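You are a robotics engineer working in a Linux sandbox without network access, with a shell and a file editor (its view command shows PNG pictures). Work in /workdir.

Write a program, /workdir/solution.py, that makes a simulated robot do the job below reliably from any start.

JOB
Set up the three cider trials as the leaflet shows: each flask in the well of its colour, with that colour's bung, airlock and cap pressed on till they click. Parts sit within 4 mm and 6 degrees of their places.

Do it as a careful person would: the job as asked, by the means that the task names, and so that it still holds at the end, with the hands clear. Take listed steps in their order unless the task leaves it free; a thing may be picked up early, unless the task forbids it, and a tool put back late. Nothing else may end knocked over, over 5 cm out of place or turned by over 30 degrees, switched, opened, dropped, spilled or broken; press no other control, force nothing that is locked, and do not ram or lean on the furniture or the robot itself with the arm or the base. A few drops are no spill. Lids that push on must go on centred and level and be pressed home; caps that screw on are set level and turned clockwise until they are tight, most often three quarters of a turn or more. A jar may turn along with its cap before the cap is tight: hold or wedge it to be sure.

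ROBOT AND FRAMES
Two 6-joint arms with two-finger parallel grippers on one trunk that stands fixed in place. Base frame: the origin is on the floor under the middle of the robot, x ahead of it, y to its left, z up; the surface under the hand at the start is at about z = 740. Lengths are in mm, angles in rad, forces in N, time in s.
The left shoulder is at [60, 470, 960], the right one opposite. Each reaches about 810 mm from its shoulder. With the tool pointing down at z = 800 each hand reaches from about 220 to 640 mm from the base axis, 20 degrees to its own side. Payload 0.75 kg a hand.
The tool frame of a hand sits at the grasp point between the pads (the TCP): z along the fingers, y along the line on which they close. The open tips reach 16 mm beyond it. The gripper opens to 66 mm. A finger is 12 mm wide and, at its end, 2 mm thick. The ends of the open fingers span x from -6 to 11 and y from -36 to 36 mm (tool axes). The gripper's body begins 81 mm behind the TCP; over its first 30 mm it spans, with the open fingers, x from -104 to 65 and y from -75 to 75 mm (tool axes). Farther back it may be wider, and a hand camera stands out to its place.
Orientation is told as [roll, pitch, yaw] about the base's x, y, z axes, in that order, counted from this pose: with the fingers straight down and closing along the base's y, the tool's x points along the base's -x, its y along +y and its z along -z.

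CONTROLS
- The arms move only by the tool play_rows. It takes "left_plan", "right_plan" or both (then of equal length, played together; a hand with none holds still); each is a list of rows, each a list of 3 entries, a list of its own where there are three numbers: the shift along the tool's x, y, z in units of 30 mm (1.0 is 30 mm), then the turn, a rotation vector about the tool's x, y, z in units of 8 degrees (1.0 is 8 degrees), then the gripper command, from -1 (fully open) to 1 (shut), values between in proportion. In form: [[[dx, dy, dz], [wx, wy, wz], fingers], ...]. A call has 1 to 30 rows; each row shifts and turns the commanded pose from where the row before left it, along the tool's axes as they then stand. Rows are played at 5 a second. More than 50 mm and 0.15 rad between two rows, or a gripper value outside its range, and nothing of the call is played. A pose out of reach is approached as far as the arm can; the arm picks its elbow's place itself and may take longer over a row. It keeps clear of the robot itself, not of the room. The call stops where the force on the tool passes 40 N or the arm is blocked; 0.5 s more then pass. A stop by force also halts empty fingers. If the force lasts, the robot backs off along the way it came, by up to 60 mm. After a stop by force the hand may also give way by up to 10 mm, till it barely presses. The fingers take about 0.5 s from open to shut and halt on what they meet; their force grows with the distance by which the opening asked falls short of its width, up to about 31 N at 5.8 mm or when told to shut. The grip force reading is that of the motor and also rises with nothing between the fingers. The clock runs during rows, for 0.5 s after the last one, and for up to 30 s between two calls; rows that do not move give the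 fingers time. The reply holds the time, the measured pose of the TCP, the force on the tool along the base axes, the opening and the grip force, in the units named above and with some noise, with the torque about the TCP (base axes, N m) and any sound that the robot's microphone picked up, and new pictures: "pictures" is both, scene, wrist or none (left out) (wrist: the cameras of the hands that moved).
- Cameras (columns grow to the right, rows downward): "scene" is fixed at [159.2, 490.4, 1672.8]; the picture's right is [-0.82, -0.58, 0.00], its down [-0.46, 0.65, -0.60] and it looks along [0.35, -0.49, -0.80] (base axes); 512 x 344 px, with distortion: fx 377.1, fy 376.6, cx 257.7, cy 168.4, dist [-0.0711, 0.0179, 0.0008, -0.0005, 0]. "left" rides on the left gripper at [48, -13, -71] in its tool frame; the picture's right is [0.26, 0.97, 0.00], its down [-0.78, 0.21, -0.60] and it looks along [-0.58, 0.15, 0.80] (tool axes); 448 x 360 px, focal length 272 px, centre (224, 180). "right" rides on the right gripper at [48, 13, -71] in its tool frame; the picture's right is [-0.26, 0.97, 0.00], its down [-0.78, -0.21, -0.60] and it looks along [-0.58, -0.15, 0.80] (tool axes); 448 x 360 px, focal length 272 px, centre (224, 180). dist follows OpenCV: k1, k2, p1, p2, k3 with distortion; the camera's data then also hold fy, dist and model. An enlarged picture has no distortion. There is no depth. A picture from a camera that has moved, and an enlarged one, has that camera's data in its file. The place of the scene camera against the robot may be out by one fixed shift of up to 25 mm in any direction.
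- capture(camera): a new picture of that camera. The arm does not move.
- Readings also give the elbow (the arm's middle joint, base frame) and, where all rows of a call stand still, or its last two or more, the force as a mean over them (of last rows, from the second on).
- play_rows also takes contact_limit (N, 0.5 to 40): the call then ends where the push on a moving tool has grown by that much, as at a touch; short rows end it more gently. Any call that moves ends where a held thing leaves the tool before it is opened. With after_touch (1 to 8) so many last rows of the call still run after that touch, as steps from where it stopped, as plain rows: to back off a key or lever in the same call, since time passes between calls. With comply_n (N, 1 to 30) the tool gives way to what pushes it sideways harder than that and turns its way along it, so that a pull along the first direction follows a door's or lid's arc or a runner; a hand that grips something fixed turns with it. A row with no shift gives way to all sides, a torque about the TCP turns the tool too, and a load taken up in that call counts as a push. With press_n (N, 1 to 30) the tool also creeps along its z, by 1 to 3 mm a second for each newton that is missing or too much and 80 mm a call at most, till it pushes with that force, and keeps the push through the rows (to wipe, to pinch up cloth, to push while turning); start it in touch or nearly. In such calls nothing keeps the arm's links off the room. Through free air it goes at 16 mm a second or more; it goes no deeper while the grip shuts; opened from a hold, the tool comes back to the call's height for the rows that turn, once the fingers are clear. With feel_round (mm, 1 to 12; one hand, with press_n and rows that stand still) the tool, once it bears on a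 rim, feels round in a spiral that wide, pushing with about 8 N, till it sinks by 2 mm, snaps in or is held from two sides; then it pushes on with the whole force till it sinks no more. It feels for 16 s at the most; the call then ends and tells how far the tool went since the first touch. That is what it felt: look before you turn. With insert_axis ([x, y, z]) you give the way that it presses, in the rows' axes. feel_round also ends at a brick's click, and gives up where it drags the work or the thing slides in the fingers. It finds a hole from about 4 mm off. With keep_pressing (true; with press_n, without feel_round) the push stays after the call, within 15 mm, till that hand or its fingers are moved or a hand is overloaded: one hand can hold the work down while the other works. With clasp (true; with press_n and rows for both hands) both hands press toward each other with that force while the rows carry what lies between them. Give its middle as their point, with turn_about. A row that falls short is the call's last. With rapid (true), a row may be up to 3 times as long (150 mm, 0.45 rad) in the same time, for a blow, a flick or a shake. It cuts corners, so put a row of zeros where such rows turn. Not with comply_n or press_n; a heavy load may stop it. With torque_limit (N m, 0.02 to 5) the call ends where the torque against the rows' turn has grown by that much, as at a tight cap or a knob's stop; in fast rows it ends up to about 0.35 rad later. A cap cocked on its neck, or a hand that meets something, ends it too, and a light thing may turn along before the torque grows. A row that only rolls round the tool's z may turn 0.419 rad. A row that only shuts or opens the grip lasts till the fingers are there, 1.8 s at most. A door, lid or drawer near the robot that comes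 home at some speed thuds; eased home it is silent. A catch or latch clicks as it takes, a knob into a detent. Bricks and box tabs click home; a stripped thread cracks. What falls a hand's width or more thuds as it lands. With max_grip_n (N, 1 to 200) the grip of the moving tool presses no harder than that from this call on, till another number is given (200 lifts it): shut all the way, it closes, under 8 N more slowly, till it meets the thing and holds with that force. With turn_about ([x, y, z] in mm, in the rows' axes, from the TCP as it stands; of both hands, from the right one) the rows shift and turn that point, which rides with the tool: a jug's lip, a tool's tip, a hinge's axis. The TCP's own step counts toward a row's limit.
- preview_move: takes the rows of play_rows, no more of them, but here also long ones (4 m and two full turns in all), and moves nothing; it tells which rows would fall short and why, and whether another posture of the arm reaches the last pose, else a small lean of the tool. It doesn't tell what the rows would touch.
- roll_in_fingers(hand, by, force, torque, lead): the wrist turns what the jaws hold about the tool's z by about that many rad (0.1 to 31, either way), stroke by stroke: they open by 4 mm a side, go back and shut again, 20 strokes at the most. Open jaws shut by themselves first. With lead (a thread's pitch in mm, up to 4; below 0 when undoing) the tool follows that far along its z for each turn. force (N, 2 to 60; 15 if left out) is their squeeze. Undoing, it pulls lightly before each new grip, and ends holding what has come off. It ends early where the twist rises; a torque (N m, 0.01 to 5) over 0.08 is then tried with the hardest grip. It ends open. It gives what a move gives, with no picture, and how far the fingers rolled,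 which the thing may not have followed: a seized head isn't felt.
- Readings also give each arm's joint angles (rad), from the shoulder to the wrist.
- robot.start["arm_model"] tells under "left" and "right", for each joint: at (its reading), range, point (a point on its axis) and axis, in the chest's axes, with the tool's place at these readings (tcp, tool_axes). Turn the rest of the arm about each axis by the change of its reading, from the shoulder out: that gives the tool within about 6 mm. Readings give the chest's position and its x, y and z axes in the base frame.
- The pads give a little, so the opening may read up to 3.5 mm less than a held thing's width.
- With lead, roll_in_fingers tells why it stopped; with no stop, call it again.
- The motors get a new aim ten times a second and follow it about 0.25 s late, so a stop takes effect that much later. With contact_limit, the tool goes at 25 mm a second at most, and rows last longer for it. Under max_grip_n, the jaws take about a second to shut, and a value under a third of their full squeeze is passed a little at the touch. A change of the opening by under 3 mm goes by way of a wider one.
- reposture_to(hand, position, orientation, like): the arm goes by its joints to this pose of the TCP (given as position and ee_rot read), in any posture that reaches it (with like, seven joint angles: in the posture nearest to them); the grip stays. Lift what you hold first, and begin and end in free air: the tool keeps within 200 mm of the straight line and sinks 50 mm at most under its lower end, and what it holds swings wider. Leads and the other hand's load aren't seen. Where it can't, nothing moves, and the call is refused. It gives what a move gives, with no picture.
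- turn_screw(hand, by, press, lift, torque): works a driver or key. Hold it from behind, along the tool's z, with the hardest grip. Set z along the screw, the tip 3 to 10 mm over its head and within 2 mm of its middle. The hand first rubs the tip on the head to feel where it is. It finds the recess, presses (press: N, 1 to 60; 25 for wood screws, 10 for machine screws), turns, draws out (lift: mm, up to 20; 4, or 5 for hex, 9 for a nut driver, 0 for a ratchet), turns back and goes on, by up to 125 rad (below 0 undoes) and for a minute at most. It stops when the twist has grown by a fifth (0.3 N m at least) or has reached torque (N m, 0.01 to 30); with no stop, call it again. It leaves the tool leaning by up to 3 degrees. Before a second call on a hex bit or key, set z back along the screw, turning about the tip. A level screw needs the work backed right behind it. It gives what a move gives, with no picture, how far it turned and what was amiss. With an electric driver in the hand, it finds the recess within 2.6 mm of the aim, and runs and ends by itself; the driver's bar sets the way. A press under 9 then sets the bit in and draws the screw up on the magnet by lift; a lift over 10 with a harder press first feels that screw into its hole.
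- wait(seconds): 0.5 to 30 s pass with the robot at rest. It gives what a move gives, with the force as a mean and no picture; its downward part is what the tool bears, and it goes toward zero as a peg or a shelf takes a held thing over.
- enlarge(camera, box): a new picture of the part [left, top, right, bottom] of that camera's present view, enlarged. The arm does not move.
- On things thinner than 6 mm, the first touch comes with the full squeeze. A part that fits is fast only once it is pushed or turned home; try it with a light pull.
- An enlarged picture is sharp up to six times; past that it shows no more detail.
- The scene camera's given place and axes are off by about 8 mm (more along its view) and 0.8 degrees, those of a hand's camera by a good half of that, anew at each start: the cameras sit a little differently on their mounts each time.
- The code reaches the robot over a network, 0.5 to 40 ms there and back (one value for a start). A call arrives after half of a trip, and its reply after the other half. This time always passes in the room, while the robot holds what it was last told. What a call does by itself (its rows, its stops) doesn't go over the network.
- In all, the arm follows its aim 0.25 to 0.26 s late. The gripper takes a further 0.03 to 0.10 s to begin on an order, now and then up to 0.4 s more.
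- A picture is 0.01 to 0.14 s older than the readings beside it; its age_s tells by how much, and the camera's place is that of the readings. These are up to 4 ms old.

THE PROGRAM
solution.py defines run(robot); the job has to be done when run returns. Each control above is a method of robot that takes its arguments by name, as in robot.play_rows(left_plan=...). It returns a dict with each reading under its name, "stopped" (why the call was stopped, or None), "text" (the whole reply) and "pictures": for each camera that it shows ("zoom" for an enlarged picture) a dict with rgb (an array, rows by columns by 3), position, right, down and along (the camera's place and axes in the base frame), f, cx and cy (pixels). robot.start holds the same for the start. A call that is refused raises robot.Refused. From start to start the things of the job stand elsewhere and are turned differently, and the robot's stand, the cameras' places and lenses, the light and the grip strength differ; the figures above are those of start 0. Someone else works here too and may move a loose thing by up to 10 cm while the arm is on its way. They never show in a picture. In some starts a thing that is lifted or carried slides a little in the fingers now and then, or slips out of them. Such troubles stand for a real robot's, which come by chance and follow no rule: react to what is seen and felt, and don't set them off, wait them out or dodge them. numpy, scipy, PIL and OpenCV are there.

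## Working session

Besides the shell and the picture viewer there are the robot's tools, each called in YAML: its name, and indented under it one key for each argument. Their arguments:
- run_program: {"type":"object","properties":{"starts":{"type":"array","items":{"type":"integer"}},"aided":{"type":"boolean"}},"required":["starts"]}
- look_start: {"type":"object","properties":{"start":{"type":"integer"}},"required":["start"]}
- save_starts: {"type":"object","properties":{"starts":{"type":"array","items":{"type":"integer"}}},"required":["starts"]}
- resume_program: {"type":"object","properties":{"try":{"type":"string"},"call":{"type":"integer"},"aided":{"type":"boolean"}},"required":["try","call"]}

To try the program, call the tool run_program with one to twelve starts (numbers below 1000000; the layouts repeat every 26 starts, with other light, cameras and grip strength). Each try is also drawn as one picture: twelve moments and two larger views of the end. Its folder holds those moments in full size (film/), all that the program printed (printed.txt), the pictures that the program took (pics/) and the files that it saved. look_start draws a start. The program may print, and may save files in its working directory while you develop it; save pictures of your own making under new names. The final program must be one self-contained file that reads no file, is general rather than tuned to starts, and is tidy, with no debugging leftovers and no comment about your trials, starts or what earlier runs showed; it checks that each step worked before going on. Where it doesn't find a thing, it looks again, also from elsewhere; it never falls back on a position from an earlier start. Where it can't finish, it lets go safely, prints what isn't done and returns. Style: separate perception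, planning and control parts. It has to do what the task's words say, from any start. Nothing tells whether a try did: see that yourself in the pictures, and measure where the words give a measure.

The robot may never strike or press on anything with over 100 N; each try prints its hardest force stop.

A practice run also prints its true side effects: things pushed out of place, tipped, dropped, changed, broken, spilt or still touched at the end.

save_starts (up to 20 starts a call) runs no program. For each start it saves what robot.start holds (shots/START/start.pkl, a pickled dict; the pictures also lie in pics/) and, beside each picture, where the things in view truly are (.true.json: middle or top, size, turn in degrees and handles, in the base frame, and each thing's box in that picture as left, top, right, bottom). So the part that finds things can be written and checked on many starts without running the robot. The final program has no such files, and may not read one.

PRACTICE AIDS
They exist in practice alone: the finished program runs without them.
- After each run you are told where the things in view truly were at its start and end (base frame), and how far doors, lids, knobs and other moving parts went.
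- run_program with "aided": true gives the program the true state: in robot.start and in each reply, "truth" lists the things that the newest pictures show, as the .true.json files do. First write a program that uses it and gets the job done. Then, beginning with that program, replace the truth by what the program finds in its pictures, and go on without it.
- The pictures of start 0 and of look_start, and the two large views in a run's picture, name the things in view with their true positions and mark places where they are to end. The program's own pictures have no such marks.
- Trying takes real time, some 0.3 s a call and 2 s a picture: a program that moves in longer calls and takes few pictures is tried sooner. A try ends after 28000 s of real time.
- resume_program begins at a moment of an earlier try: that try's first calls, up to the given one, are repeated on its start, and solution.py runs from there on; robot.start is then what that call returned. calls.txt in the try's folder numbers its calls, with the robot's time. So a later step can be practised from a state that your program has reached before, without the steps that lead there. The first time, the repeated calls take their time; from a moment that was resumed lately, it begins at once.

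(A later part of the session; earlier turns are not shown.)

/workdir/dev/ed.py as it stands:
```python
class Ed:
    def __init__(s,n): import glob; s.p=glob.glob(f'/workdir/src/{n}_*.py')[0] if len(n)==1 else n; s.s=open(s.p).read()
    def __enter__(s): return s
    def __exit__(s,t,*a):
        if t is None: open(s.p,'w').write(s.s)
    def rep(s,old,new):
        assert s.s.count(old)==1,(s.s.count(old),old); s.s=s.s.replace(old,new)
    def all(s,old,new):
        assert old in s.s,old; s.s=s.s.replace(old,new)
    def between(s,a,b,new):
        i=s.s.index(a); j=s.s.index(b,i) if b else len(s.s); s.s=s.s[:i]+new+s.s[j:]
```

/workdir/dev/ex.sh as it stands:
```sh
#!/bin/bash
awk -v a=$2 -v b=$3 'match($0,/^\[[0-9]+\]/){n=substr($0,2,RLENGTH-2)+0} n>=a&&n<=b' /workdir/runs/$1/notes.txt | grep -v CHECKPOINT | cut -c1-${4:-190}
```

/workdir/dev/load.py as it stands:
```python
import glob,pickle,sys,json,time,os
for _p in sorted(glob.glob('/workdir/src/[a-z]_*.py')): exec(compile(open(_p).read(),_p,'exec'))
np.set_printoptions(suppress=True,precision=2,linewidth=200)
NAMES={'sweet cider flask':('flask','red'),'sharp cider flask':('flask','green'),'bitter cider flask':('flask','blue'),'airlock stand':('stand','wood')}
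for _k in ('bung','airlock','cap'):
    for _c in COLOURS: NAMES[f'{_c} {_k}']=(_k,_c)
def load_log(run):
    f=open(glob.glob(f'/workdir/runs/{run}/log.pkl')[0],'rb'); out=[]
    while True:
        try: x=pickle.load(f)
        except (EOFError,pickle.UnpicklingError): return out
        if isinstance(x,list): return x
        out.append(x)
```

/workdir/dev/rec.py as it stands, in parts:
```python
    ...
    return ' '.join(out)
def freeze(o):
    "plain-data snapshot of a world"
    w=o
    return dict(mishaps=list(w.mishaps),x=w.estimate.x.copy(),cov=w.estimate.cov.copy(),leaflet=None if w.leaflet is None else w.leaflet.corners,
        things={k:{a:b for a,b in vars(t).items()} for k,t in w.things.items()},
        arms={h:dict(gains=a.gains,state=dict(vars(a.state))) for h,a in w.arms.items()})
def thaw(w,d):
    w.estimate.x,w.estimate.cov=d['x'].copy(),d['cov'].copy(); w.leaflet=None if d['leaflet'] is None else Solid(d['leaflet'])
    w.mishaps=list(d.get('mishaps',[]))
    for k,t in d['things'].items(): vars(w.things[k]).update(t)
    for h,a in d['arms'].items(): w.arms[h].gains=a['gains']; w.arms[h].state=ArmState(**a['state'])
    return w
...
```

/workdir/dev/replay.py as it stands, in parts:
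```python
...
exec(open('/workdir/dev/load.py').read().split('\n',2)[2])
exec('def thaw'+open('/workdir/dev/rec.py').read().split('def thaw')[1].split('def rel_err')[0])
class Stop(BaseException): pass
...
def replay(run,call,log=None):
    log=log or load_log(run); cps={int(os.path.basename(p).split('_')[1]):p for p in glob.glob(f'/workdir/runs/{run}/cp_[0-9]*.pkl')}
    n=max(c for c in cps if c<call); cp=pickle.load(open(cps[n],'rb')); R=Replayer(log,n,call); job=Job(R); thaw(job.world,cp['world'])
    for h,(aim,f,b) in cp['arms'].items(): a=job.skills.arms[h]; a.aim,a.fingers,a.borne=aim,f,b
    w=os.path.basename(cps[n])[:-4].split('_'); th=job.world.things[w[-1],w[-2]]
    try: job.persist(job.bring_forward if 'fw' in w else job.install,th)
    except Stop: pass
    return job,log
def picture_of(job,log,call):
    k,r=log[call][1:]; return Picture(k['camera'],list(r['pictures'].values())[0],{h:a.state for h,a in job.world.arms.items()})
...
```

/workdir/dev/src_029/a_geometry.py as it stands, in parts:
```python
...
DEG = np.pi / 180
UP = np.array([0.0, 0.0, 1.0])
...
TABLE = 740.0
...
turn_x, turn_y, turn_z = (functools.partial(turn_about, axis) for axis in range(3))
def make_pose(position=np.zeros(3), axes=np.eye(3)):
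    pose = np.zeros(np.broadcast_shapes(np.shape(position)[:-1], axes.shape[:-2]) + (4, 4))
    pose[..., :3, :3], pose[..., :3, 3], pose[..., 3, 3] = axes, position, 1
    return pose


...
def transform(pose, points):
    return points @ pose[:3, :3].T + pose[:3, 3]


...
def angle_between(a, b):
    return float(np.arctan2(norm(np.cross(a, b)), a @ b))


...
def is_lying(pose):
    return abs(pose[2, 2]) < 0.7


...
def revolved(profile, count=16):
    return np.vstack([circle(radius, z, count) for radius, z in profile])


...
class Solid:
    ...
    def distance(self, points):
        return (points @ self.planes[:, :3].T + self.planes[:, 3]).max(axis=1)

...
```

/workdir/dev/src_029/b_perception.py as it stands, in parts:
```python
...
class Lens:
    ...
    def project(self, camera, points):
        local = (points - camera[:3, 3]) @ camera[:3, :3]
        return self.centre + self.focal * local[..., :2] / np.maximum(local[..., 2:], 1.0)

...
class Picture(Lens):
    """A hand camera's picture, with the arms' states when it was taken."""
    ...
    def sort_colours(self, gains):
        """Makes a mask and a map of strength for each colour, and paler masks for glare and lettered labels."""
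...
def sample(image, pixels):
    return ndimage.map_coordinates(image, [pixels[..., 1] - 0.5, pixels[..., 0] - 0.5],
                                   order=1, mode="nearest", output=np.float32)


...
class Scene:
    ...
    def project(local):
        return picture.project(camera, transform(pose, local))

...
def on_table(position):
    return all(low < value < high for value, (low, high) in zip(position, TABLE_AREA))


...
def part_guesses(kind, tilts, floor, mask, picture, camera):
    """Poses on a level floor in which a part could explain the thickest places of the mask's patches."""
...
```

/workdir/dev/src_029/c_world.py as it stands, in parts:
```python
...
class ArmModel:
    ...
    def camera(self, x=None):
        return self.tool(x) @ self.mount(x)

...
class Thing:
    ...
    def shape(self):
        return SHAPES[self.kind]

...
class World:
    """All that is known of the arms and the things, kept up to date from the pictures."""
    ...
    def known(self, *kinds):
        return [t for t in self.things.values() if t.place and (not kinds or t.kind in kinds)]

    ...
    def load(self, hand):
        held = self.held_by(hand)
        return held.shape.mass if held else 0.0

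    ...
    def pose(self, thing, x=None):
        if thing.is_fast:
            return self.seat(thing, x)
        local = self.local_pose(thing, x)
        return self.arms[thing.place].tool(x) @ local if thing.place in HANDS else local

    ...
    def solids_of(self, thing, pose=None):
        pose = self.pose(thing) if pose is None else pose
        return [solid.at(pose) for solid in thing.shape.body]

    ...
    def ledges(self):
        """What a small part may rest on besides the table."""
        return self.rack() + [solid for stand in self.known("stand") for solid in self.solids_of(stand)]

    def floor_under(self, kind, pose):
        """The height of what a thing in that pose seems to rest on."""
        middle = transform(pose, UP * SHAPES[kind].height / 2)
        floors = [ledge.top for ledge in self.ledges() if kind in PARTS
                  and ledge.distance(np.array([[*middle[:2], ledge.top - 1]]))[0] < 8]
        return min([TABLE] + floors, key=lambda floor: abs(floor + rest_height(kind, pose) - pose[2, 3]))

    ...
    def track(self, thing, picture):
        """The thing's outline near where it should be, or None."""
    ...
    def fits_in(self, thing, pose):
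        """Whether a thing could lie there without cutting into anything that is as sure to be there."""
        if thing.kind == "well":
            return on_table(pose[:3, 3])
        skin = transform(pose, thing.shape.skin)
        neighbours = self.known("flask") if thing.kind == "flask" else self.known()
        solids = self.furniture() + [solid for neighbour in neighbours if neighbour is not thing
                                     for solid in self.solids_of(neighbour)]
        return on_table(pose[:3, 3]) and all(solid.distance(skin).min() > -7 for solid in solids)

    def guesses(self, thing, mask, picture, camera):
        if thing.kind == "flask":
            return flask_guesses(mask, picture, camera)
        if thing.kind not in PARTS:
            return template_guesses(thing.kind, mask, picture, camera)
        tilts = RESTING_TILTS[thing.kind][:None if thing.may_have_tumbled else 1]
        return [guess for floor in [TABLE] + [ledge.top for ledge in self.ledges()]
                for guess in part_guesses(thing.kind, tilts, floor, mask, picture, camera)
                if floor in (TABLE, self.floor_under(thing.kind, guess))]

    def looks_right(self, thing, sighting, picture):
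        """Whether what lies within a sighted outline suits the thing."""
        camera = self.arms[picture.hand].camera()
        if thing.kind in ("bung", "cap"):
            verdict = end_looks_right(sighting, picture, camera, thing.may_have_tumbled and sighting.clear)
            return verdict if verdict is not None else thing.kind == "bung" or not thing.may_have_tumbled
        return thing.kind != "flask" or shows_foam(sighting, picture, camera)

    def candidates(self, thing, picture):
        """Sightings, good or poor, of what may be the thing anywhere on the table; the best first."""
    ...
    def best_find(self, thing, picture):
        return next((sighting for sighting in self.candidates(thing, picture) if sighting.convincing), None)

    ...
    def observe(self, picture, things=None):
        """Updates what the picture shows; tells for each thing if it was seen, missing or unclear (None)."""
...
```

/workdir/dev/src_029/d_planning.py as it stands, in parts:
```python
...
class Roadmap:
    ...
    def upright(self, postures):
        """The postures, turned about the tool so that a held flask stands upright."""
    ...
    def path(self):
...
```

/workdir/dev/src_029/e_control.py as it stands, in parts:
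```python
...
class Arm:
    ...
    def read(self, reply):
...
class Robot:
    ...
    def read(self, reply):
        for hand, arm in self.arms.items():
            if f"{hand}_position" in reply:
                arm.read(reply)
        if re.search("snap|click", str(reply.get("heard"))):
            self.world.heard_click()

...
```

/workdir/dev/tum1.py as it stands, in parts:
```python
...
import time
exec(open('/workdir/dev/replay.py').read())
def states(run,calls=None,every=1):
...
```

```bash
cd /workdir; cat > dev/chk.py <<'E'
import sys,glob,pickle,numpy as np,os
for run in sorted(glob.glob(f'/workdir/runs/{sys.argv[1]}*')):
    t={}; f=open(run+'/log.pkl','rb')
    while True:
        try: _,_,r=pickle.load(f)
        except EOFError: break
        for x in r.get('truth') or []: t[x['name']]=x
    bad=[]
    for c,fl in (('red','sweet'),('green','sharp'),('blue','bitter')):
        F=t[fl+' cider flask']
        for n,z in ((fl+' cider flask',815),(c+' bung',881),(c+' airlock',919),(c+' cap',955)):
            x=t[n]
            if abs(x['centre'][2]-z)>1 or np.hypot(*(np.array(x['centre'])-F['centre'])[:2])>2.5 or x['tilt']>1: bad.append((n,x['centre'],x['tilt']))
    print(os.path.basename(run),bad or 'ok')
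E
python dev/chk.py 029; dev/ex.sh 029_start81 128 150 170; echo; dev/ex.sh 029_start81 455 600 200 | grep -v "slide\|open\|settle\|travel\|relax\|CHECK"
```

```text
029_start68 ok
029_start73 ok
029_start80 ok
029_start81 ok
029_start82 ok
029_start83 ok
029_start84 ok
029_start85 ok
029_start86 ok
029_start87 ok
029_start91 ok
029_start94 ok
[128] slide left off [ 0.44  0.41 -0.42] F [ 1.2  0.1 -4. ] push 0
[129] slide left off [0.57 0.17 0.18] F [-0.5 -0.7 -2.9] push 0
[130] slide left off [-0.36 -0.46 -0.44] [-0.18 -0.33 -0.  ] F [-2.   1.8  1.7] push 7
[131] relax left F [ 3.9 -4.2  2.9]
[132] close right green flask=True | green well=True  green flask: est-true [ 0.42 -4.86 -0.04] tilt est 0.5 true 0 over seat [0.22 0.04 0.15]
press green flask True [0.22 0.04 0.15]
[133] open left 66 -> 65.6
[134] slide left off [-1.08  0.58 -2.68] [0.11 0.22 0.05] F [ 0.  -0.6 -2.3] push None
[135] open left 66 -> 65.6
=== install red flask t=290s
[136] travel right n=2 to [ 338. -271.  851.] z [ 0.01 -0.   -1.  ] off [ 1.35 -0.99 -1.71] [-0.09 -0.54 -0.02]
[137] around right bw+ rf+ bf+
[138] close right red flask=True  red flask: est-true [-4.87 -4.    0.13] tilt est 0.0 true 0 over seat [ -71.98 -431.42   -9.61]
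take red flask right cost 0.10 widths [36 36] sq True q [ 0.59  0.44  1.64 -0.    1.06 -0.01] open 66 at [ 425. -227.  740.] z [ 0. -0. -1.]
[139] open right 66 -> 65.7
[140] travel right n=2 to [ 427. -225.  899.] z [ 0. -0. -1.] off [-1.65 -0.51  0.54] [-0.04 -0.01 -0.58]
[142] slide right off [0.69 0.36 0.52] [-0.25  0.04  0.32] F [-0.9  1.   1.2] push None
[144] settle right miss [-0.18  0.69  0.89] F [ 0.1 -0.1  1.5] bend 1.45
[145] open right 0 -> 34.0
[146] heard None stopped stopped in row 7 (right hand): the held thing left the tool; the commanded pose is now the measured one
[146] SETBACK in take: the red flask slipped out of the fingers
[147] open right 66 -> 65.8
=== install red flask t=307s
[148] travel left n=1 to [239. 140. 993.] z [ 0.01 -0.41 -0.91] off [-0.6  -0.25 -6.61] [0.46 0.85 0.14]
[149] around left bw+ rf+ gb+ ga+ bc+
[150] travel right n=2 to [ 348. -291.  851.] z [-0.01 -0.   -1.  ] off [-1.39 -0.3  -1.66] [-0.09  0.5  -0.19]

[462] heard thud stopped stopped in row 19 (left hand): the held thing left the tool; the commanded pose is now the measured one
[462] SETBACK in put_home: the green cap slipped out of the fingers
=== install green cap t=1085s
[465] around left gw+ rw+ bw+ gf+ rf- bf+ gb+ bb+ gc+ bc+ ws+
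[468] around left gc+
[469] close left green cap=True  green cap: est-true [-0.14 -3.61  0.  ] tilt est 0.0 true 180 over seat [-228.34  -70.96 -207.11] true rel [-228.  -72. -171.] est rel [-228.49  -70.86 -171.11]
[481] close left green cap=True  green cap: est-true [ 3.16 -6.36  0.83] tilt est 1.8 true 179 over seat [-2.22  4.38 40.73] true rel [-5.  6. 76.] est rel [-2.18  4.3  76.72]
[484] around right gw+ rw+ gf+ rf+ bf+ gb+ rb+ bb+ gc+
[485] close right green cap=True | green bung=True  green cap: est-true [ 1.32 -3.61  1.01] tilt est 1.8 true 178 over seat [-1.75  3.02 27.97] true rel [-3.  2. 63.] est rel [-2.14  3.19 63.96]
[487] around right gw+ rw+ bw+ rf+ gb+ bb+ ga+ ba+ gc+ bc+ ws+
[488] close right green cap=True | green bung=True  green cap: est-true [ 0.82 -4.48 -0.06] tilt est 2.5 true 178 over seat [-2.68  2.25 27.86] true rel [-4.  2. 64.] est rel [-3.17  2.48 63.85]
[490] close right green cap=True | green bung=True  green cap: est-true [ 0.76 -4.66 -0.25] tilt est 0.4 true 180 over seat [-0.97  0.26 16.67] true rel [-2.  0. 53.] est rel [-1.23  0.3  52.67]
press green cap False [ 2.6  -2.39 11.43]
[500] around right gf+ rf+ gb+ bb+ gc+ rc+
[501] close right green cap=True | green bung=True  green cap: est-true [ 0.61 -3.07  0.88] tilt est 2.6 true 178 over seat [-0.96  2.14 27.8 ] true rel [-1.  0. 63.] est rel [-0.92  1.85 63.79]
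[503] around right gb+ bb+ gc+
[504] close right green cap=True | green bung=True  green cap: est-true [ 0.96 -4.09  1.47] tilt est 1.5 true 178 over seat [-0.66  0.56 29.41] true rel [-1.  0. 64.] est rel [-0.75  0.4  65.41]
[506] close right green cap=True | green bung=True  green cap: est-true [ 1.31 -4.76  1.16] tilt est 0.9 true 179 over seat [ 0.89 -0.35 22.1 ] true rel [ 0.  0. 57.] est rel [ 0.59 -0.32 58.1 ]
press green cap False [ 1.94 -2.79 11.43]
[516] around right gf+ rf+ bf+ gb+ gc+ ws+
[517] close right green cap=True | green bung=True  green cap: est-true [ 2.14 -5.15  1.17] tilt est 1.3 true 178 over seat [ 1.    0.09 27.1 ] true rel [-1.  0. 62.] est rel [ 0.91 -0.12 63.1 ]
[519] around right gf+ rf+ gb+ bb+ gc+ rc+
[520] close right green cap=True | green bung=None  green cap: est-true [ 1.04 -4.33  1.36] tilt est 1.8 true 178 over seat [ 0.91 -0.16 27.29] true rel [ 0. -1. 62.] est rel [ 0.88 -0.41 63.28]
[522] close right green cap=True | green bung=True  green cap: est-true [ 0.58 -3.99  1.  ] tilt est 0.2 true 180 over seat [ 0.43  0.02 18.94] true rel [ 0. -1. 54.] est rel [ 0.26 -0.06 54.94]
press green cap False [ 1.37 -2.39 11.51]
[528] SETBACK in put_home: the green cap does not go home
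=== install green cap t=1281s
set_down green cap at [ 270. -156.  740.]
[531] close left green cap=True  green cap: est-true [-2.95 -3.54  0.31] tilt est 2.0 true 178 over seat [-224.14 -252.25 -164.75] true rel [-221. -254. -129.] est rel [-224.31 -252.58 -128.76]
[541] around right gc+
[542] close right green cap=True  green cap: est-true [-5.89 -2.64 -0.07] tilt est 180.0 true 180 over seat [-228.06 -249.58 -191.13] true rel [-222. -252. -171.] est rel [-228.21 -249.63 -171.13]
set_down green cap at [ 520. -236.  760.]
[552] close right green cap=True  green cap: est-true [-5.02 -4.27  2.11] tilt est 92.9 true 90 over seat [  25.78 -330.13 -146.55] true rel [  27. -324. -121.] est rel [  21.68 -323.23 -118.96]
[560] around right gc+
[561] close right green cap=True  green cap: est-true [-4.31 -3.86 -0.02] tilt est 180.0 true 180 over seat [  -3.46 -300.77 -191.08] true rel [   1. -302. -171.] est rel [  -3.62 -300.82 -171.08]
set_down green cap at [ 520. -236.  760.]
[572] close right green cap=True  green cap: est-true [-4.73 -4.13  1.65] tilt est 91.0 true 90 over seat [  26.09 -330.   -146.28] true rel [  27. -324. -120.] est rel [  21.96 -323.11 -118.41]
[580] around right gc+
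[581] close right green cap=True  green cap: est-true [-4.62 -4.81 -0.46] tilt est 90.0 true 90 over seat [  24.16 -330.71 -187.51] true rel [  25. -324. -159.] est rel [  20.07 -323.79 -159.52]
[592] close right green cap=True  green cap: est-true [ 3.15 -2.53 -2.88] tilt est 5.8 true 0 over seat [ 4.45 -0.02 33.12] true rel [ 2. -2. 72.] est rel [ 4.84  0.52 69.07]
[595] around left gw+ rw+ bw+ gf+ bf+ gb+ rb+ bb+ gc+ bc+
[596] close left green cap=True | green bung=True  green cap: est-true [ 1.4  -5.75 -0.43] tilt est 2.5 true 6 over seat [-2.89 -4.05 27.57] true rel [-4. -3. 64.] est rel [-3.34 -4.21 63.56]
[598] around left bw+ gb+ gc+
[599] close left green cap=True | green bung=True  green cap: est-true [ 2.06 -5.6  -0.48] tilt est 3.5 true 6 over seat [-3.17 -3.57 28.53] true rel [-5. -3. 65.] est rel [-3.71 -3.85 64.52]
```

```bash
cd /workdir; cat dev/pic.py | head -20; python dev/pic.py 029_start81 3 464 465 467 468 469 542; dev/ex.sh 029_start81 462 470 200
```

```text
# pic.py run out cols call... : montage of the pictures of those calls
import sys,pickle,numpy as np,cv2
exec(open('/workdir/dev/load.py').read())
log=load_log(sys.argv[1]); cols=int(sys.argv[2]); ims=[]
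for c in map(int,sys.argv[3:]):
    p=log[c][2].get('pictures') or {}
    for k,v in p.items():
        im=cv2.resize(np.ascontiguousarray(v['rgb'][...,::-1]),(448,360)); cv2.putText(im,f'{c} {log[c][1].get("camera")}',(4,14),0,0.5,(0,255,255)); ims.append(im)
while len(ims)%cols: ims.append(np.zeros_like(ims[0]))
cv2.imwrite('/workdir/dev/m.png',np.vstack([np.hstack(ims[i:i+cols]) for i in range(0,len(ims),cols)]))
[462] heard thud stopped stopped in row 19 (left hand): the held thing left the tool; the commanded pose is now the measured one
[462] SETBACK in put_home: the green cap slipped out of the fingers
[463] open left 66 -> 65.9
=== install green cap t=1085s
[464] travel left n=1 to [ 321.  223. 1063.] z [-0.09  0.24 -0.97] off [0.55 2.53 2.63] [-0.22 -0.41  0.23]
[465] around left gw+ rw+ bw+ gf+ rf- bf+ gb+ bb+ gc+ bc+ ws+
[466] travel right n=1 to [ 329. -498. 1055.] z [-0.01  0.01 -1.  ] off [-0.7   1.66 -4.84] [ 0.35  0.34 -0.36]
[467] travel left n=1 to [271.  17. 803.] z [-0.18  0.18 -0.97] off [-2.16 -1.58  2.2 ] [-0.15 -0.07  0.1 ]
[468] around left gc+
[469] close left green cap=True  green cap: est-true [-0.14 -3.61  0.  ] tilt est 0.0 true 180 over seat [-228.34  -70.96 -207.11] true rel [-228.  -72. -171.] est rel [-228.49  -70.86 -171.11]
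take green cap left cost 0.65 widths [39 39] sq True q [-1.05  1.13  0.78 -0.23  1.7   2.7 ] open 66 at [267.  23. 740.] z [-0.42  0.27 -0.87]
[470] open left 66 -> 65.9
```

View /workdir/dev/m.png

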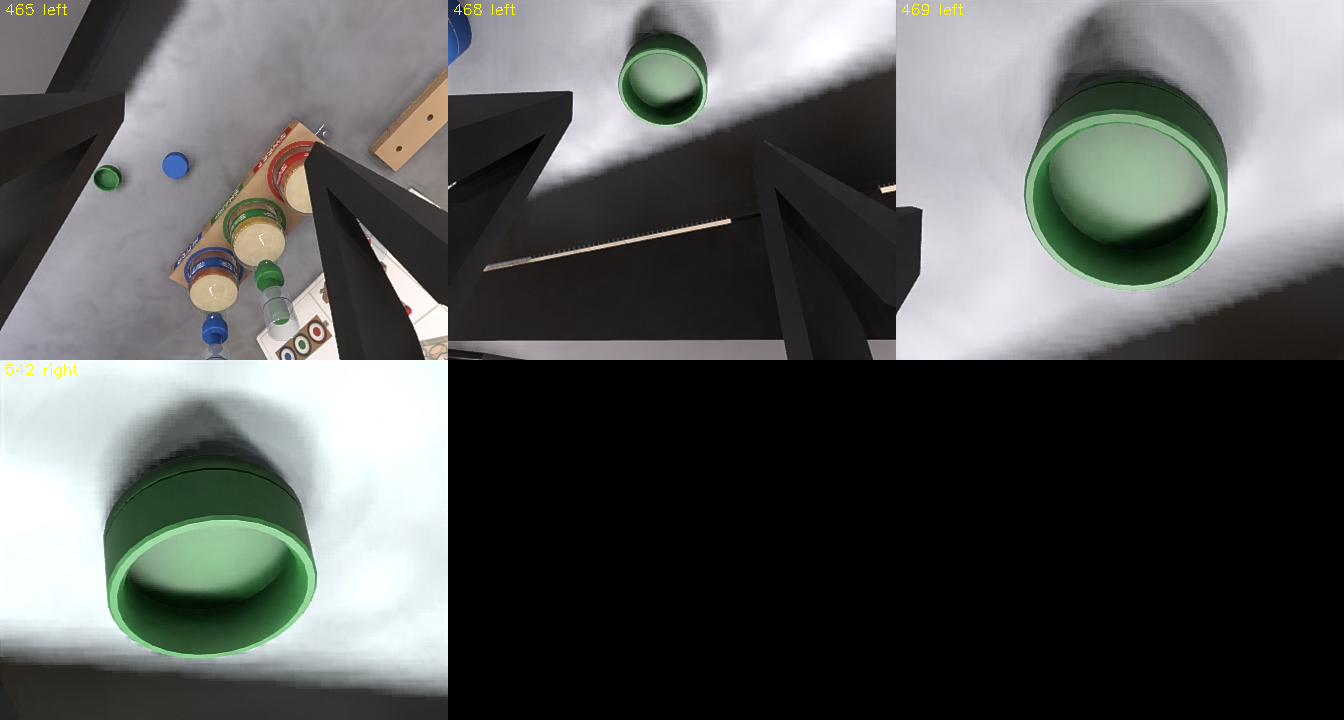

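```bash
cd /workdir; cat > dev/t81.py <<'E'
import os; os.environ['SRC']='dev/src_029'
exec(open('/workdir/dev/replay.py').read())
np.set_printoptions(suppress=True,precision=2,linewidth=200)
log=load_log('029_start81')
for call in (468,469):
    job,_=replay('029_start81',call,log); w=job.world; th=w.things['cap','green']; pic=picture_of(job,log,call); pic.sort_colours(w.arms['left'].gains); cam=w.arms['left'].camera()
    def show(s):
        sh=lambda *r: sample(pic.value,pic.project(cam,transform(s.pose,revolved([(x,16*(s.pose[2,2]>0)) for x in r]))))
        print('  tilt %.0f match %.2f sight %.2f scale %.1f swell %.1f'%(angle_between(s.pose[:3,2],UP)/DEG,s.match,s.in_sight,s.scale,s.swelling),'conv',s.convincing,'right',w.looks_right(th,s,pic),np.percentile(sh(7.5,10,12,14),[10,90]),np.percentile(sh(12,14,15),[10,50,90]),np.percentile(sh(17.5,18),[10,50,90]))
    print(call); show(w.track(th,pic)); 
    lr=w.looks_right; w.looks_right=lambda *a: True; c=w.candidates(th,pic); w.looks_right=lr
    for s in c[:5]: show(s)
E
python dev/t81.py; cat dev/tum1.py | head -50
```

```text
468
  tilt 1 match 0.98 sight 1.00 scale 2.2 swell -0.5 conv True right False [0.09 0.73] [0.13 0.3  0.68] [0.47 0.66 0.82]
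469
  tilt 2 match 0.91 sight 1.00 scale 5.0 swell -1.4 conv True right False [0.09 0.73] [0.16 0.29 0.7 ] [0.44 0.61 0.84]
# candidates with tumbling allowed, against the truth
import time
exec(open('/workdir/dev/replay.py').read())
def states(run,calls=None,every=1):
    log=load_log(run); cps={int(os.path.basename(p).split('_')[1]):p for p in glob.glob(f'/workdir/runs/{run}/cp_[0-9]*.pkl')}
    job=Job(Replayer(log,0,10**6))
    for c,(name,k,r) in enumerate(log):
        if name not in('capture','enlarge') or (calls and c not in calls) or c%every: continue
        n=min(cps,key=lambda n:abs(n-c))
        thaw(job.world,pickle.load(open(cps[n],'rb'))['world'])
        job.skills.robot.read(next(log[i][2] for i in range(c,0,-1) if 'left_position' in log[i][2]))
        pic=picture_of(job,log,c); pic.sort_colours(job.world.arms[pic.hand].gains)
        yield c,job,pic,truth_at(log,c),r
def test(run,calls=None,every=1,only=None):
    for c,job,pic,truth,r in states(run,calls,every):
        w=job.world; cam=w.arms[pic.hand].camera()
        for name,key in NAMES.items():
            t=truth.get(name); th=w.things[key]
            if key[0] not in('bung','cap') or not t or t['centre'][2]>757 or (only and not only(t)): continue
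            if not pic.contains(pic.project(cam,np.array(t['centre'])),12): continue
            keep=th.place,th.last_seen; th.place,th.last_seen=None,np.zeros(3); t0=time.time()
            S=[s for s in w.candidates(th,pic) if s.convincing]; dt=time.time()-t0
            if S:
                s=S[0]; end_looks_right(s,pic,cam,True); tilt=angle_between(s.pose[:3,2],UP)/DEG; err=norm(transform(s.pose,UP*th.shape.height/2)-t['centre'])
                print('OK ' if abs(tilt-t['tilt'])<15 and err<15 else 'BAD',run,c,name,'true',t['tilt'],f'got {tilt:.0f} err {err:.0f} match {s.match:.2f} sight {s.in_sight:.2f} scale {s.scale:.1f}',[(int(angle_between(s.pose[:3,2],UP)/DEG),round(float(s.score),2)) for s in S[:5]],f'{dt:.1f}s')
            else: print('-- ',run,c,name,'true',t['tilt'],f'{dt:.1f}s',f'dist {norm(cam[:3,3]-t["centre"]):.0f} f {pic.focal:.0f}')
            th.place,th.last_seen=keep
if __name__=='__main__' and len(sys.argv)>1:
    for run in sys.argv[2:]:
        if sys.argv[1]=='t': test(run,only=lambda t:t['tilt']>10)
        else: test(run,every=int(sys.argv[1]))
```

```bash
cd /workdir; cat > dev/mv.py <<'E'
# mv.py run name a b : the truth of a thing over calls
import sys,pickle
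exec(open('/workdir/dev/load.py').read())
log=load_log(sys.argv[1]); last=None
for c in range(int(sys.argv[3]),int(sys.argv[4])):
    for x in log[c][2].get('truth') or []:
        if x['name'].startswith(sys.argv[2]) and (x['centre'],x['tilt'])!=last: last=x['centre'],x['tilt']; print(c,log[c][0],last)
E
for a in "029_start82 150 170" "029_start87 158 178" "029_start73 135 185"; do set -- $a; echo $1; python dev/mv.py $1 sweet $2 $3; done; echo; dev/ex.sh 029_start68 172 196 170; echo; dev/ex.sh 029_start94 37 52 200; python dev/mv.py 029_start94 "blue " 30 60 | head -20
```

```text
029_start82
150 play_rows ([349.0, -163.0, 805.0], 0)
029_start87
158 play_rows ([480.0, -355.0, 805.0], 0)
167 play_rows ([492.0, -294.0, 805.0], 0)
029_start73
135 play_rows ([558.0, -350.0, 805.0], 0)
143 play_rows ([559.0, -349.0, 805.0], 0)
157 play_rows ([559.0, -350.0, 849.0], 1)
158 play_rows ([561.0, -350.0, 851.0], 1)
159 play_rows ([274.0, -35.0, 850.0], 0)
160 play_rows ([272.0, -39.0, 813.0], 0)
161 play_rows ([271.0, -39.0, 805.0], 0)
171 play_rows ([263.0, -138.0, 805.0], 0)

[172] close left red flask=True | red well=True  red flask: est-true [-4.9  -1.45  0.76] tilt est 0.6 true 0 over seat [-0.54 -1.69 37.22]
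[173] travel left n=1 to [418.  54. 977.] z [ 0.12 -0.48 -0.87] off [-2.51  1.46 -1.88] [ 0.08  0.51 -0.1 ]
[174] around left rw+ gf+ rf+ bf+ gc+
[175] close left red flask=True | red well=True  red flask: est-true [-4.91 -2.02 -0.17] tilt est 0.8 true 0 over seat [-0.54 -2.46 36.28]
[176] slide right off [-0.95  0.38 -1.81] [-0.16  0.32  0.01] F [-1.1 -0.5 -4.3] push None
[177] close left red flask=True | red well=True  red flask: est-true [-5.11 -2.05  0.55] tilt est 0.4 true 1 over seat [-1.38 -0.02 29.98]
[178] settle right miss [ 2.86 -1.04  1.04] F [ 0.  -0.2 -3. ] bend 0.77
[179] settle right miss [-1.51  0.42 -1.04] F [ 0.2 -1.5 -5. ] bend 0.79
[180] settle right miss [-1.32 -0.59 -0.41] F [-1.3 -0.8 -4.4] bend 0.78
[181] settle right miss [1.51 0.12 2.03] F [ 1.   0.8 -3.7] bend 0.77
[182] settle right miss [-1.4  -1.48 -3.45] F [-0.7 -2.2 -4.8] bend 0.79
[183] settle right miss [2.18 1.95 3.45] F [ 1.1  0.4 -3.1] bend 0.75
[183] SETBACK in put_home: the right hand does not get where it is sent
[184] slide right off [-1.1  -1.13 -0.91] [-0.15 -0.09 -0.2 ] F [ 0.6 -0.2 -7.5] push None
=== install red flask t=429s
set_down red flask at [ 330. -270.  740.]
[185] travel right n=3 to [ 336. -267.  899.] z [ 0.15  0.1  -0.98] off [0.71 0.73 0.03] [ 0.2   0.23 -0.39]
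[186] slide right off [ 0.01  0.96 -1.64] [ 0.19 -0.08  0.1 ] F [-0.2  0.1 -4.4] push None
[187] slide right off [-0.88  0.19  3.09] [ 0.13 -0.1   0.24] F [-1.4  0.2 12.4] push 6.405
[188] relax right F [0.8 1.5 0.8]
[189] open right 66 -> 65.8
[190] slide right off [-2.47 -0.62 -1.79] [-0.06  0.7   0.54] F [ 0.1  0.2 -2.1] push None
[191] open right 66 -> 65.8
[192] travel right n=2 to [ 376. -211.  864.] z [-0.12 -0.22 -0.97] off [1.67 0.8  5.44] [ 0.23 -0.61  0.05]
[193] around right bw+ rf+ gc+
[194] close right red flask=True  red flask: est-true [-7.21 -0.84 -0.39] tilt est 0.1 true 0 over seat [-161.26 -178.8    -9.97]
take red flask right cost 0.72 widths [36 36] sq True q [ 0.56  0.44  1.74  0.14  1.47 -2.91] open 66 at [ 329. -271.  740.] z [-0.48 -0.14 -0.87]
[195] open right 66 -> 65.8

[37] travel right n=1 to [ 545. -149.  844.] z [ 0.02  0.01 -1.  ] off [3.5  3.39 7.43] [ 0.49 -0.99 -0.2 ]
[39] around right rw+ gb+ ra+ ba+ bc+ ws+
[40] close right blue airlock=True  blue airlock: est-true [-14.26 -19.78  23.06] tilt est 13.4 true 90 over seat [  90.85  227.86 -138.98] true rel [ 302. -154.    2.] est rel [ 290.78 -174.33   24.3
take blue airlock right cost 0.30 widths [32 32] sq True q [ 0.64  0.9   1.16  0.11  0.44 -0.26] open 66 at [577. -83. 742.] z [ 0.46  0.4  -0.8 ]
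[41] open right 66 -> 66.0
[42] travel right n=2 to [578. -71. 833.] z [ 0.44  0.39 -0.81] off [-3.78 -0.07 -8.38] [-0.35  0.92 -0.14]
[43] slide right off [-2.47  1.26 -0.24] [-0.15  0.44  0.4 ] F [-1.8 -0.8  0.5] push None
[44] settle right miss [2.33 1.11 3.13] F [0.5 0.6 2.1] bend 0.94
[45] settle right miss [ 0.69 -0.66 -0.54] F [0.6 0.8 0.8] bend 0.96
[46] open right 0 -> 0.3
[47] open right 66 -> 66.3
[47] SETBACK in take: the fingers shut to 0 mm and not on the blue airlock
[48] slide right off [-0.43 -1.47 -0.93] [ 0.07 -0.15 -0.5 ] F [ 1.1  0.5 -2.6] push None
=== forward blue airlock t=127s
[49] travel left n=1 to [321. -20. 999.] z [ 0.33 -0.25 -0.91] off [ 1.33  0.07 -1.16] [0.25 0.4  0.33]
[50] around left gw+ rw+ rf+ gb+ ra+ ba+ bc+ ws+
[51] travel right n=1 to [571. -87. 823.] z [ 0.13  0.22 -0.97] off [0.05 1.9  0.53] [-0.17  0.13  0.42]
[52] around right ra+ ba+ ws+
30 capture ([294.0, 98.0, 754.0], 0)
30 capture ([596.0, -56.0, 756.0], 90)
30 capture ([577.0, -193.0, 748.0], 0)
31 play_rows ([294.0, 98.0, 754.0], 0)
31 play_rows ([596.0, -56.0, 756.0], 90)
31 play_rows ([577.0, -193.0, 748.0], 0)
32 capture ([294.0, 98.0, 754.0], 0)
32 capture ([596.0, -56.0, 756.0], 90)
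32 capture ([577.0, -193.0, 748.0], 0)
33 play_rows ([294.0, 98.0, 754.0], 0)
33 play_rows ([596.0, -56.0, 756.0], 90)
33 play_rows ([577.0, -193.0, 748.0], 0)
34 capture ([294.0, 98.0, 754.0], 0)
34 capture ([596.0, -56.0, 756.0], 90)
34 capture ([577.0, -193.0, 748.0], 0)
35 play_rows ([294.0, 98.0, 754.0], 0)
35 play_rows ([596.0, -56.0, 756.0], 90)
35 play_rows ([577.0, -193.0, 748.0], 0)
36 capture ([294.0, 98.0, 754.0], 0)
36 capture ([596.0, -56.0, 756.0], 90)
```

```bash
cd /workdir; dev/ex.sh 029_start84 117 130 190; echo; dev/ex.sh 029_start84 268 275 190; echo;  dev/ex.sh 029_start86 326 335 190; echo; dev/ex.sh 029_start81 391 400 190
```

```text
[117] slide right off [-0.35  1.31  1.85] [-0.01  0.23 -0.07] F [ 3.1  1.8 -4.7] push None
[118] close left green flask=True | green well=True  green flask: est-true [-6.39 -5.64  1.15] tilt est 0.6 true 0 over seat [-1.28  0.7  33.55]
[119] settle right miss [-0.61  2.05 -2.49] F [ 0.7  0.6 -3.7] bend 1.04
[120] settle right miss [-1.58 -1.33  1.78] F [ 0.5 -1.1 -4. ] bend 1.06
[121] settle right miss [-0.97  0.02 -1.48] F [ 0.3 -0.5 -4.1] bend 1.05
[122] settle right miss [0.67 0.93 0.51] F [-0.3 -0.9 -3.1] bend 1.03
[123] slide right off [0.3  2.03 0.81] F [ 0.1 -0.2 -3.5] push 0
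[124] slide right off [1.95 2.84 6.46] F [-2.3 -2.4  2. ] push 0
[125] slide right off [3.14 3.91 8.27] F [-3.1 -0.7  2. ] push 0
[126] slide right off [ 3.32 -0.65 11.51] F [-4.1 -3.  -5. ] push 0
[127] relax right F [-0.6 -0.4 -3.6]
[128] close left green flask=True | green well=True  green flask: est-true [-5.38 -4.87  1.07] tilt est 1.4 true 1 over seat [ 0.88 -2.   21.48]
press green flask False [ 0.88 -2.   21.48]
[129] slide right off [0.83 1.64 2.74] [0.2  0.1  0.04] F [ 1.9  0.5 -8.4] push None
[130] slide right off [ 1.71 -2.05 -1.97] [ 0.36  0.06 -0.13] F [ 5.8  3.7 -6.1] push None

[268] settle left miss [ 0.06  1.94 -1.71] F [-3.6  4.2 -0.6] bend 0.52
[269] settle left miss [-0.74 -1.49  1.78] F [-1.4  1.6  1.5] bend 0.50
[270] settle left miss [-1.65  0.63 -2.82] F [-4.5  3.3 -0.1] bend 0.52
[271] slide left off [ 2.59 -0.81  4.01] F [-5.4  5.  -1. ] push 0
[272] slide left off [ 3.63 -0.52 20.56] F [-5.2  5.9 -0.5] push 0
[273] slide left off [ 1.96  0.95 -1.36] [ 0.08 -0.02 -0.03] F [-4.9  5.9 -1.7] push 2
[274] relax left F [ 2.6 -3.4 -0.3]
press green bung False [ 4.05 -0.74 16.98]
[275] slide left off [ 2.38 -3.1  13.64] [-1.1  -1.01 -0.07] F [-2.5  1.9 -0.4] push None

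[326] close right green airlock=True | green bung=True  green airlock: est-true [ 3.1  -0.92  0.68] tilt est 0.3 true 0 over seat [ 1.38  1.05 22.84] true rel [ 1.  1. 60.] est rel [ 1.17  1
[327] settle left miss [1.39 1.75 1.56] F [-0.2  0.1  2.5] bend 1.44
[328] settle left miss [ 0.3   1.39 -0.34] F [ 1.4 -0.5  1.1] bend 1.44
[329] settle left miss [-1.57 -0.09 -2.48] F [-1.2  0.2  1. ] bend 1.44
[330] settle left miss [-0.83 -0.68  0.31] F [-1.4  1.8  0.4] bend 1.43
[331] slide left off [ 1.24 -3.72  4.23] F [-0.8 -0.4  3.1] push 0
[332] slide left off [ 2.92 -4.65  8.24] F [-0.6  0.8  6.4] push 0
[333] slide left off [ 1.99 -3.49  7.48] [-0.74 -0.83  0.02] F [-1.  -1.1  9.1] push 2
[334] relax left F [-0.4  0.4 -1. ]
press green airlock False [ 3.37 -4.36 15.23]
[335] slide left off [-0.07  0.53 -1.42] [-0.29 -0.04  0.21] F [-0.9 -0.4 -2.1] push None

[391] close right red airlock=True | red bung=False  red airlock: est-true [ 3.   -4.64 -3.79] tilt est 0.7 true 1 over seat [-1.66  1.84 29.65] true rel [-2.  1. 71.] est rel [-1.26  1.67 6
[392] slide left off [ 0.86  0.59 -0.13] [-0.03  0.06 -0.15] F [ 0.7 -0.3  1.8] push None
[393] close right red airlock=True | red bung=True  red airlock: est-true [ 3.11 -2.85 -1.72] tilt est 0.1 true 0 over seat [ 0.94  1.53 25.79] true rel [ 0. -1. 65.] est rel [ 0.92  1.45 63
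[394] settle left miss [-0.1  -1.21 -0.39] F [0.5 0.9 2.1] bend 1.62
[395] settle left miss [-0.17 -0.18 -0.03] F [0.3 0.5 2. ] bend 1.62
[396] slide left off [ 0.2  -1.83  2.14] F [-1.3  0.5  3.3] push 0
[397] slide left off [ 2.08 -3.21  8.28] F [-1.8  0.4  8.4] push 0
[398] slide left off [ 1.51 -2.94  7.16] [-0.47 -1.16 -0.05] F [-1.1 -0.4 11.2] push 2
[399] relax left F [ 1.6 -0.9  1.8]
press red airlock False [ 2.84 -3.76 11.85]
[400] slide left off [-1.33  0.94 -1.78] [ 0.18  0.03 -0.14] F [ 0.5  0.  -2.3] push None
```

```bash
cd /workdir; python - <<'E'
import json,glob
for s in range(26):
    T={}
    for f in glob.glob(f'shots/{s}/pics/*.true.json'):
        t=json.load(open(f)); L=t if isinstance(t,list) else t['things']
        for x in L: T[x['name']]=x
    for n,x in T.items():
        if n.endswith('airlock') and (abs(x['centre'][2]-756)>1.5): print(s,n,x['centre'],x.get('tilt'),T.get('airlock stand',{}).get('centre'))
E
python dev/pic.py 029_start94 3 38 39 40 50 52 53; python - <<'E'
import pickle,numpy as np
np.set_printoptions(suppress=True,precision=2)
w=pickle.load(open('/workdir/runs/029_start94/cp_survey.pkl','rb'))['world']; t=w['things']['airlock','blue']; print(t['base'],t['trust'],w['x'][t['numbers']])
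E
grep -h "^survey" runs/029*/notes.txt
```

```text
4 blue airlock [603.0, 340.0, 776.0] 90 [586.0, 281.0, 750.0]
12 blue airlock [544.0, 24.0, 784.0] 0 None
15 blue airlock [542.0, 327.0, 760.0] 97 [595.0, 285.0, 750.0]
[[  -0.96   -0.      0.28  538.23]
 [   0.28   -0.      0.96 -179.95]
 [   0.      1.      0.    787.  ]
 [   0.      0.      0.      1.  ]] 1 [-1.95  2.2  -0.15 -0.04  0.01]
survey 20 98s rf:7 gf:12 bf:10 rb:2 ra:7@-1 rc:4 gb:5 ga:3@-1 gc:5 bb:2 ba:6@0 bc:8 ws:5 True
survey 23 122s rf:4 gf:2 bf:4 rb:3 ra:4@-0 rc:5 gb:7 ga:5@0 gc:5 bb:6 ba:6@1 bc:5 ws:5 True
survey 16 80s rf:3 gf:2 bf:3 rb:5 ra:5@-1 rc:5 gb:4 ga:5@0 gc:3 bb:3 ba:4@-1 bc:2 ws:4 True
survey 16 83s rf:6 gf:8 bf:7 rb:3 ra:6@-1 rc:10 gb:10 ga:8@-1 gc:4 bb:7 ba:7@-0 bc:3 ws:9 True
survey 46 247s rf:2 gf:1 bf:3 rb:1 ra:2@0 rc:1 gb:1 ga:1@-1 gc:2 bb:2 ba:18@-0 bc:1 wood stand:MISSING True
survey 16 95s rf:3 gf:5 bf:6 rb:8 ra:7@1 rc:6 gb:10 ga:6@2 gc:7 bb:7 ba:8@0 bc:8 ws:8 True
survey 16 91s rf:11 gf:11 bf:8 rb:8 ra:8@0 rc:7 gb:7 ga:10@-1 gc:6 bb:7 ba:6@-1 bc:6 ws:8 True
survey 43 222s rf:2 gf:2 bf:2 rb:2 ra:2@1 rc:3 gb:2 ga:1@-1 green cap:MISSING bb:3 ba:3@-2 bc:1 ws:3 True
survey 16 80s rf:1 gf:2 bf:2 rb:3 ra:3@0 rc:4 gb:2 ga:4@-0 gc:2 bb:2 ba:5@-1 bc:3 ws:3 True
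survey 16 94s rf:9 gf:8 bf:8 rb:9 ra:9@1 rc:7 gb:8 ga:8@-0 gc:8 bb:8 ba:6@-1 bc:7 ws:8 True
survey 35 201s rf:5 gf:6 bf:6 rb:4 ra:3@0 rc:4 gb:5 ga:3@0 gc:4 bb:4 ba:3@-0 bc:4 ws:4 True
survey 16 62s rf:8 gf:12 bf:10 rb:2 ra:7@-1 rc:5 gb:6 ga:4@-1 gc:6 bb:3 ba:104@12 bc:7 ws:6 True
```

View /workdir/dev/m.png

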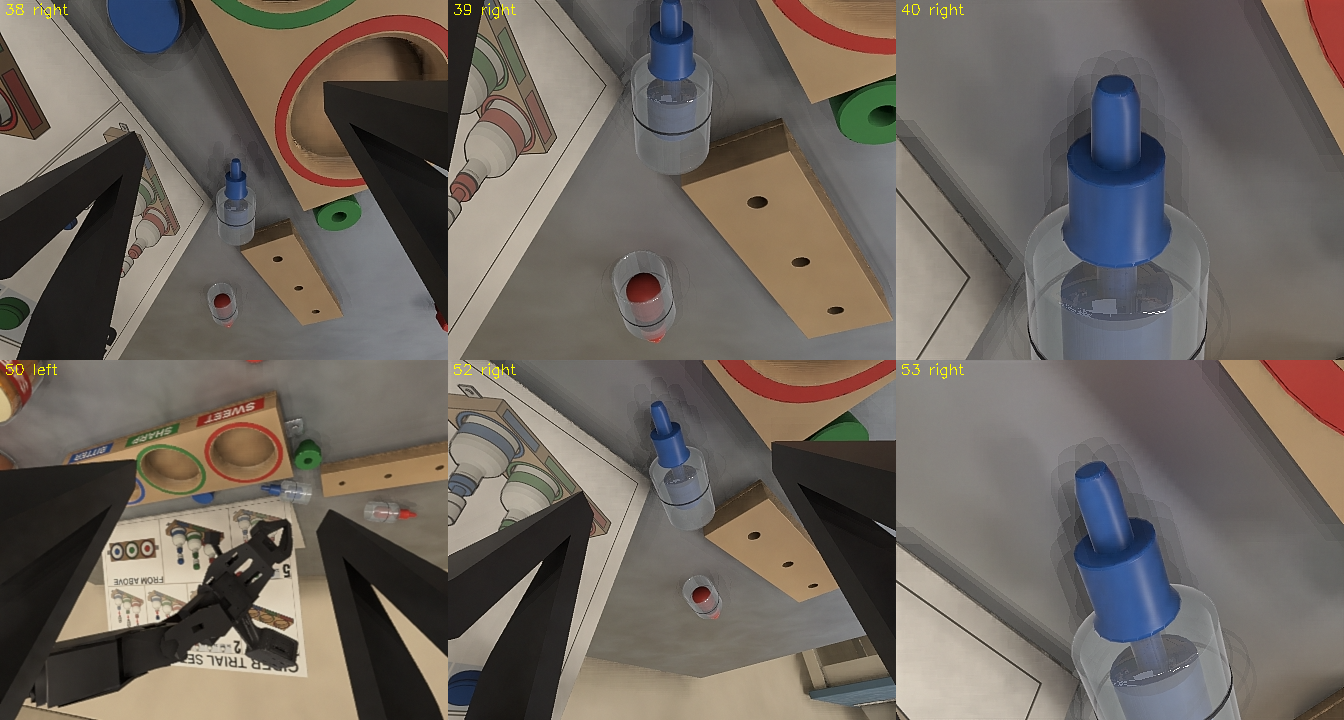

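```bash
cd /workdir; python - <<'E'
exec(open('/workdir/dev/ed.py').read())
with Ed('c') as e:
    e.rep("""            return on_table(pose[:3, 3])
        skin =""","""            return on_table(pose[:3, 3])
        if thing.kind == "airlock" and pose[2, 2] > 0.7:  # Only the stand can hold it upright.
            return all(self.solids_of(stand)[0].distance(pose[None, :3, 3])[0] < 5 for stand in self.known("stand"))
        skin =""")
    e.rep("""        return [guess for floor in [TABLE] + [ledge.top for ledge in self.ledges()]
                for guess in part_guesses(thing.kind, tilts, floor, mask, picture, camera)
                if floor in (TABLE, self.floor_under(thing.kind, guess))]
""","""        guesses = [guess for floor in [TABLE] + [ledge.top for ledge in self.ledges()]
                   for guess in part_guesses(thing.kind, tilts, floor, mask, picture, camera)
                   if floor in (TABLE, self.floor_under(thing.kind, guess))]
        if thing.place == "table" and thing.may_have_tumbled and not is_lying(self.pose(thing)):
            guesses.append(self.pose(thing) @ make_pose(UP * thing.shape.height, turn_x(np.pi)))
        return guesses
""")
E
sed -i "s#os.environ\['SRC'\]='dev/src_029'#os.environ['SRC']='dev/src_029'#" dev/t81.py
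cat > dev/t2.py <<'E'
# replays with the run's code, then judges the picture with the present code
import os,sys; os.environ['SRC']='dev/src_029'
exec(open('/workdir/dev/replay.py').read())
np.set_printoptions(suppress=True,precision=2,linewidth=200)
exec('def freeze'+open('/workdir/dev/rec.py').read().split('def freeze')[1].split('def thaw')[0])
cases=[('029_start81',468,('cap','green')),('029_start81',469,('cap','green')),('029_start94',38,('airlock','blue')),('029_start94',39,('airlock','blue'))]
snaps=[]
for run,call,key in cases:
    log=load_log(run); job,_=replay(run,call,log); snaps.append((freeze(job.world),log[0][2],log[call]))
for p in sorted(glob.glob('/workdir/src/[a-z]_*.py')): exec(compile(open(p).read(),p,'exec'))
for (run,call,key),(fz,start,entry) in zip(cases,snaps):
    w=thaw(World(start),fz); th=w.things[key]; pic=Picture(entry[1]['camera'],list(entry[2]['pictures'].values())[0],{h:a.state for h,a in w.arms.items()})
    print(run,call,w.observe(pic)[th],th.place,w.pose(th)[:3,3],w.pose(th)[:3,2])
E
python dev/t2.py; ls -d runs/*start12 runs/*start38 runs/*start64 2>/dev/null; grep -h "^survey" runs/*start38/notes.txt runs/*start12/notes.txt
```

```text
029_start81 468 True table [267.75  25.84 755.9 ] [-0. -0. -1.]
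029_start81 469 True table [267.32  23.03 755.8 ] [ 0. -0. -1.]
029_start94 38 False None [ 536.47 -177.6   786.85] [0.27 0.96 0.04]
029_start94 39 None None [ 536.51 -177.66  786.85] [0.27 0.96 0.04]
runs/007_start12
runs/023_start38
survey 12 62s rf:5 gf:6 bf:5 rb:3 ra:3@-1 rc:3 gb:2 ga:4@-1 gc:3 bb:4 ba:5 bc:4 ws:3 Truegrep: runs/*start12/notes.txt: No such file or directory
```

```bash
cd /workdir; cat >> dev/t2.py <<'E'
    if key[0]=='airlock':
        fi=w.fits_in; w.fits_in=lambda *a: True; C=w.candidates(th,pic); w.fits_in=fi
        for s in C[:6]: print('   ',s.pose[:3,3],s.pose[:3,2],'match %.2f sight %.2f swell %.1f'%(s.match,s.in_sight,s.swelling),s.convincing,fi(th,s.pose))
E
python dev/t2.py | tail -14; cat > dev/t3.py <<'E'
import sys; sys.argv=sys.argv[:1]
exec(open('/workdir/dev/tum1.py').read())
np.set_printoptions(suppress=True,precision=2,linewidth=200)
for c,job,pic,truth,r in states('023_start38',range(30)):
    w=job.world; th=w.things['airlock','blue']; th.place=None; s=w.best_find(th,pic)
    print(c,s and (s.pose[:3,3],s.pose[:3,2],round(s.match,2)),w.solids_of(w.things['stand','wood'])[0].distance(s.pose[None,:3,3]) if s else '')
E
python dev/t3.py
```

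```text
029_start94 38 False None [ 536.47 -177.6   786.85] [0.27 0.96 0.04]
    [578.36 -80.49 742.19] [0.05 0.05 1.  ] match 0.78 sight 0.48 swell -0.0 False False
    [573.03 -90.85 757.22] [0.48 0.88 0.01] match 0.68 sight 0.73 swell -0.1 False True
    [569.8  -98.11 812.26] [-0. -0. -1.] match 0.64 sight 0.71 swell -2.7 False True
    [592.8  -53.07 756.42] [-0.45 -0.89 -0.01] match 0.59 sight 0.57 swell 0.3 False True
    [593.2  -53.08 756.34] [-0.47 -0.88 -0.01] match 0.56 sight 0.57 swell 0.3 False True
    [582.16 -84.13 756.03] [0.2  0.98 0.  ] match 0.50 sight 0.73 swell 0.4 False True
029_start94 39 None None [ 536.51 -177.66  786.85] [0.27 0.96 0.04]
    [578.65 -80.75 742.13] [0.05 0.07 1.  ] match 0.80 sight 0.53 swell 0.4 True False
    [574.34 -79.4  755.45] [ 0.68  0.74 -0.01] match 0.48 sight 0.76 swell 1.2 False True
    [582.21 -84.47 756.66] [0.2  0.98 0.  ] match 0.48 sight 0.76 swell 0.8 False True
    [ 566.48 -104.16  739.07] [ 0.01 -0.    1.  ] match 0.57 sight 0.51 swell -2.2 False False
    [571.03 -96.43 810.07] [-0.01  0.   -1.  ] match 0.53 sight 0.75 swell -4.9 False True
    [594.44 -53.76 756.51] [-0.53 -0.85 -0.01] match 0.48 sight 0.62 swell 0.6 False True
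6 None 
8 None 
10 None 
12 None 
14 None 
16 None 
18 None 
20 None 
22 None 
24 None 
26 None 
28 None 
```

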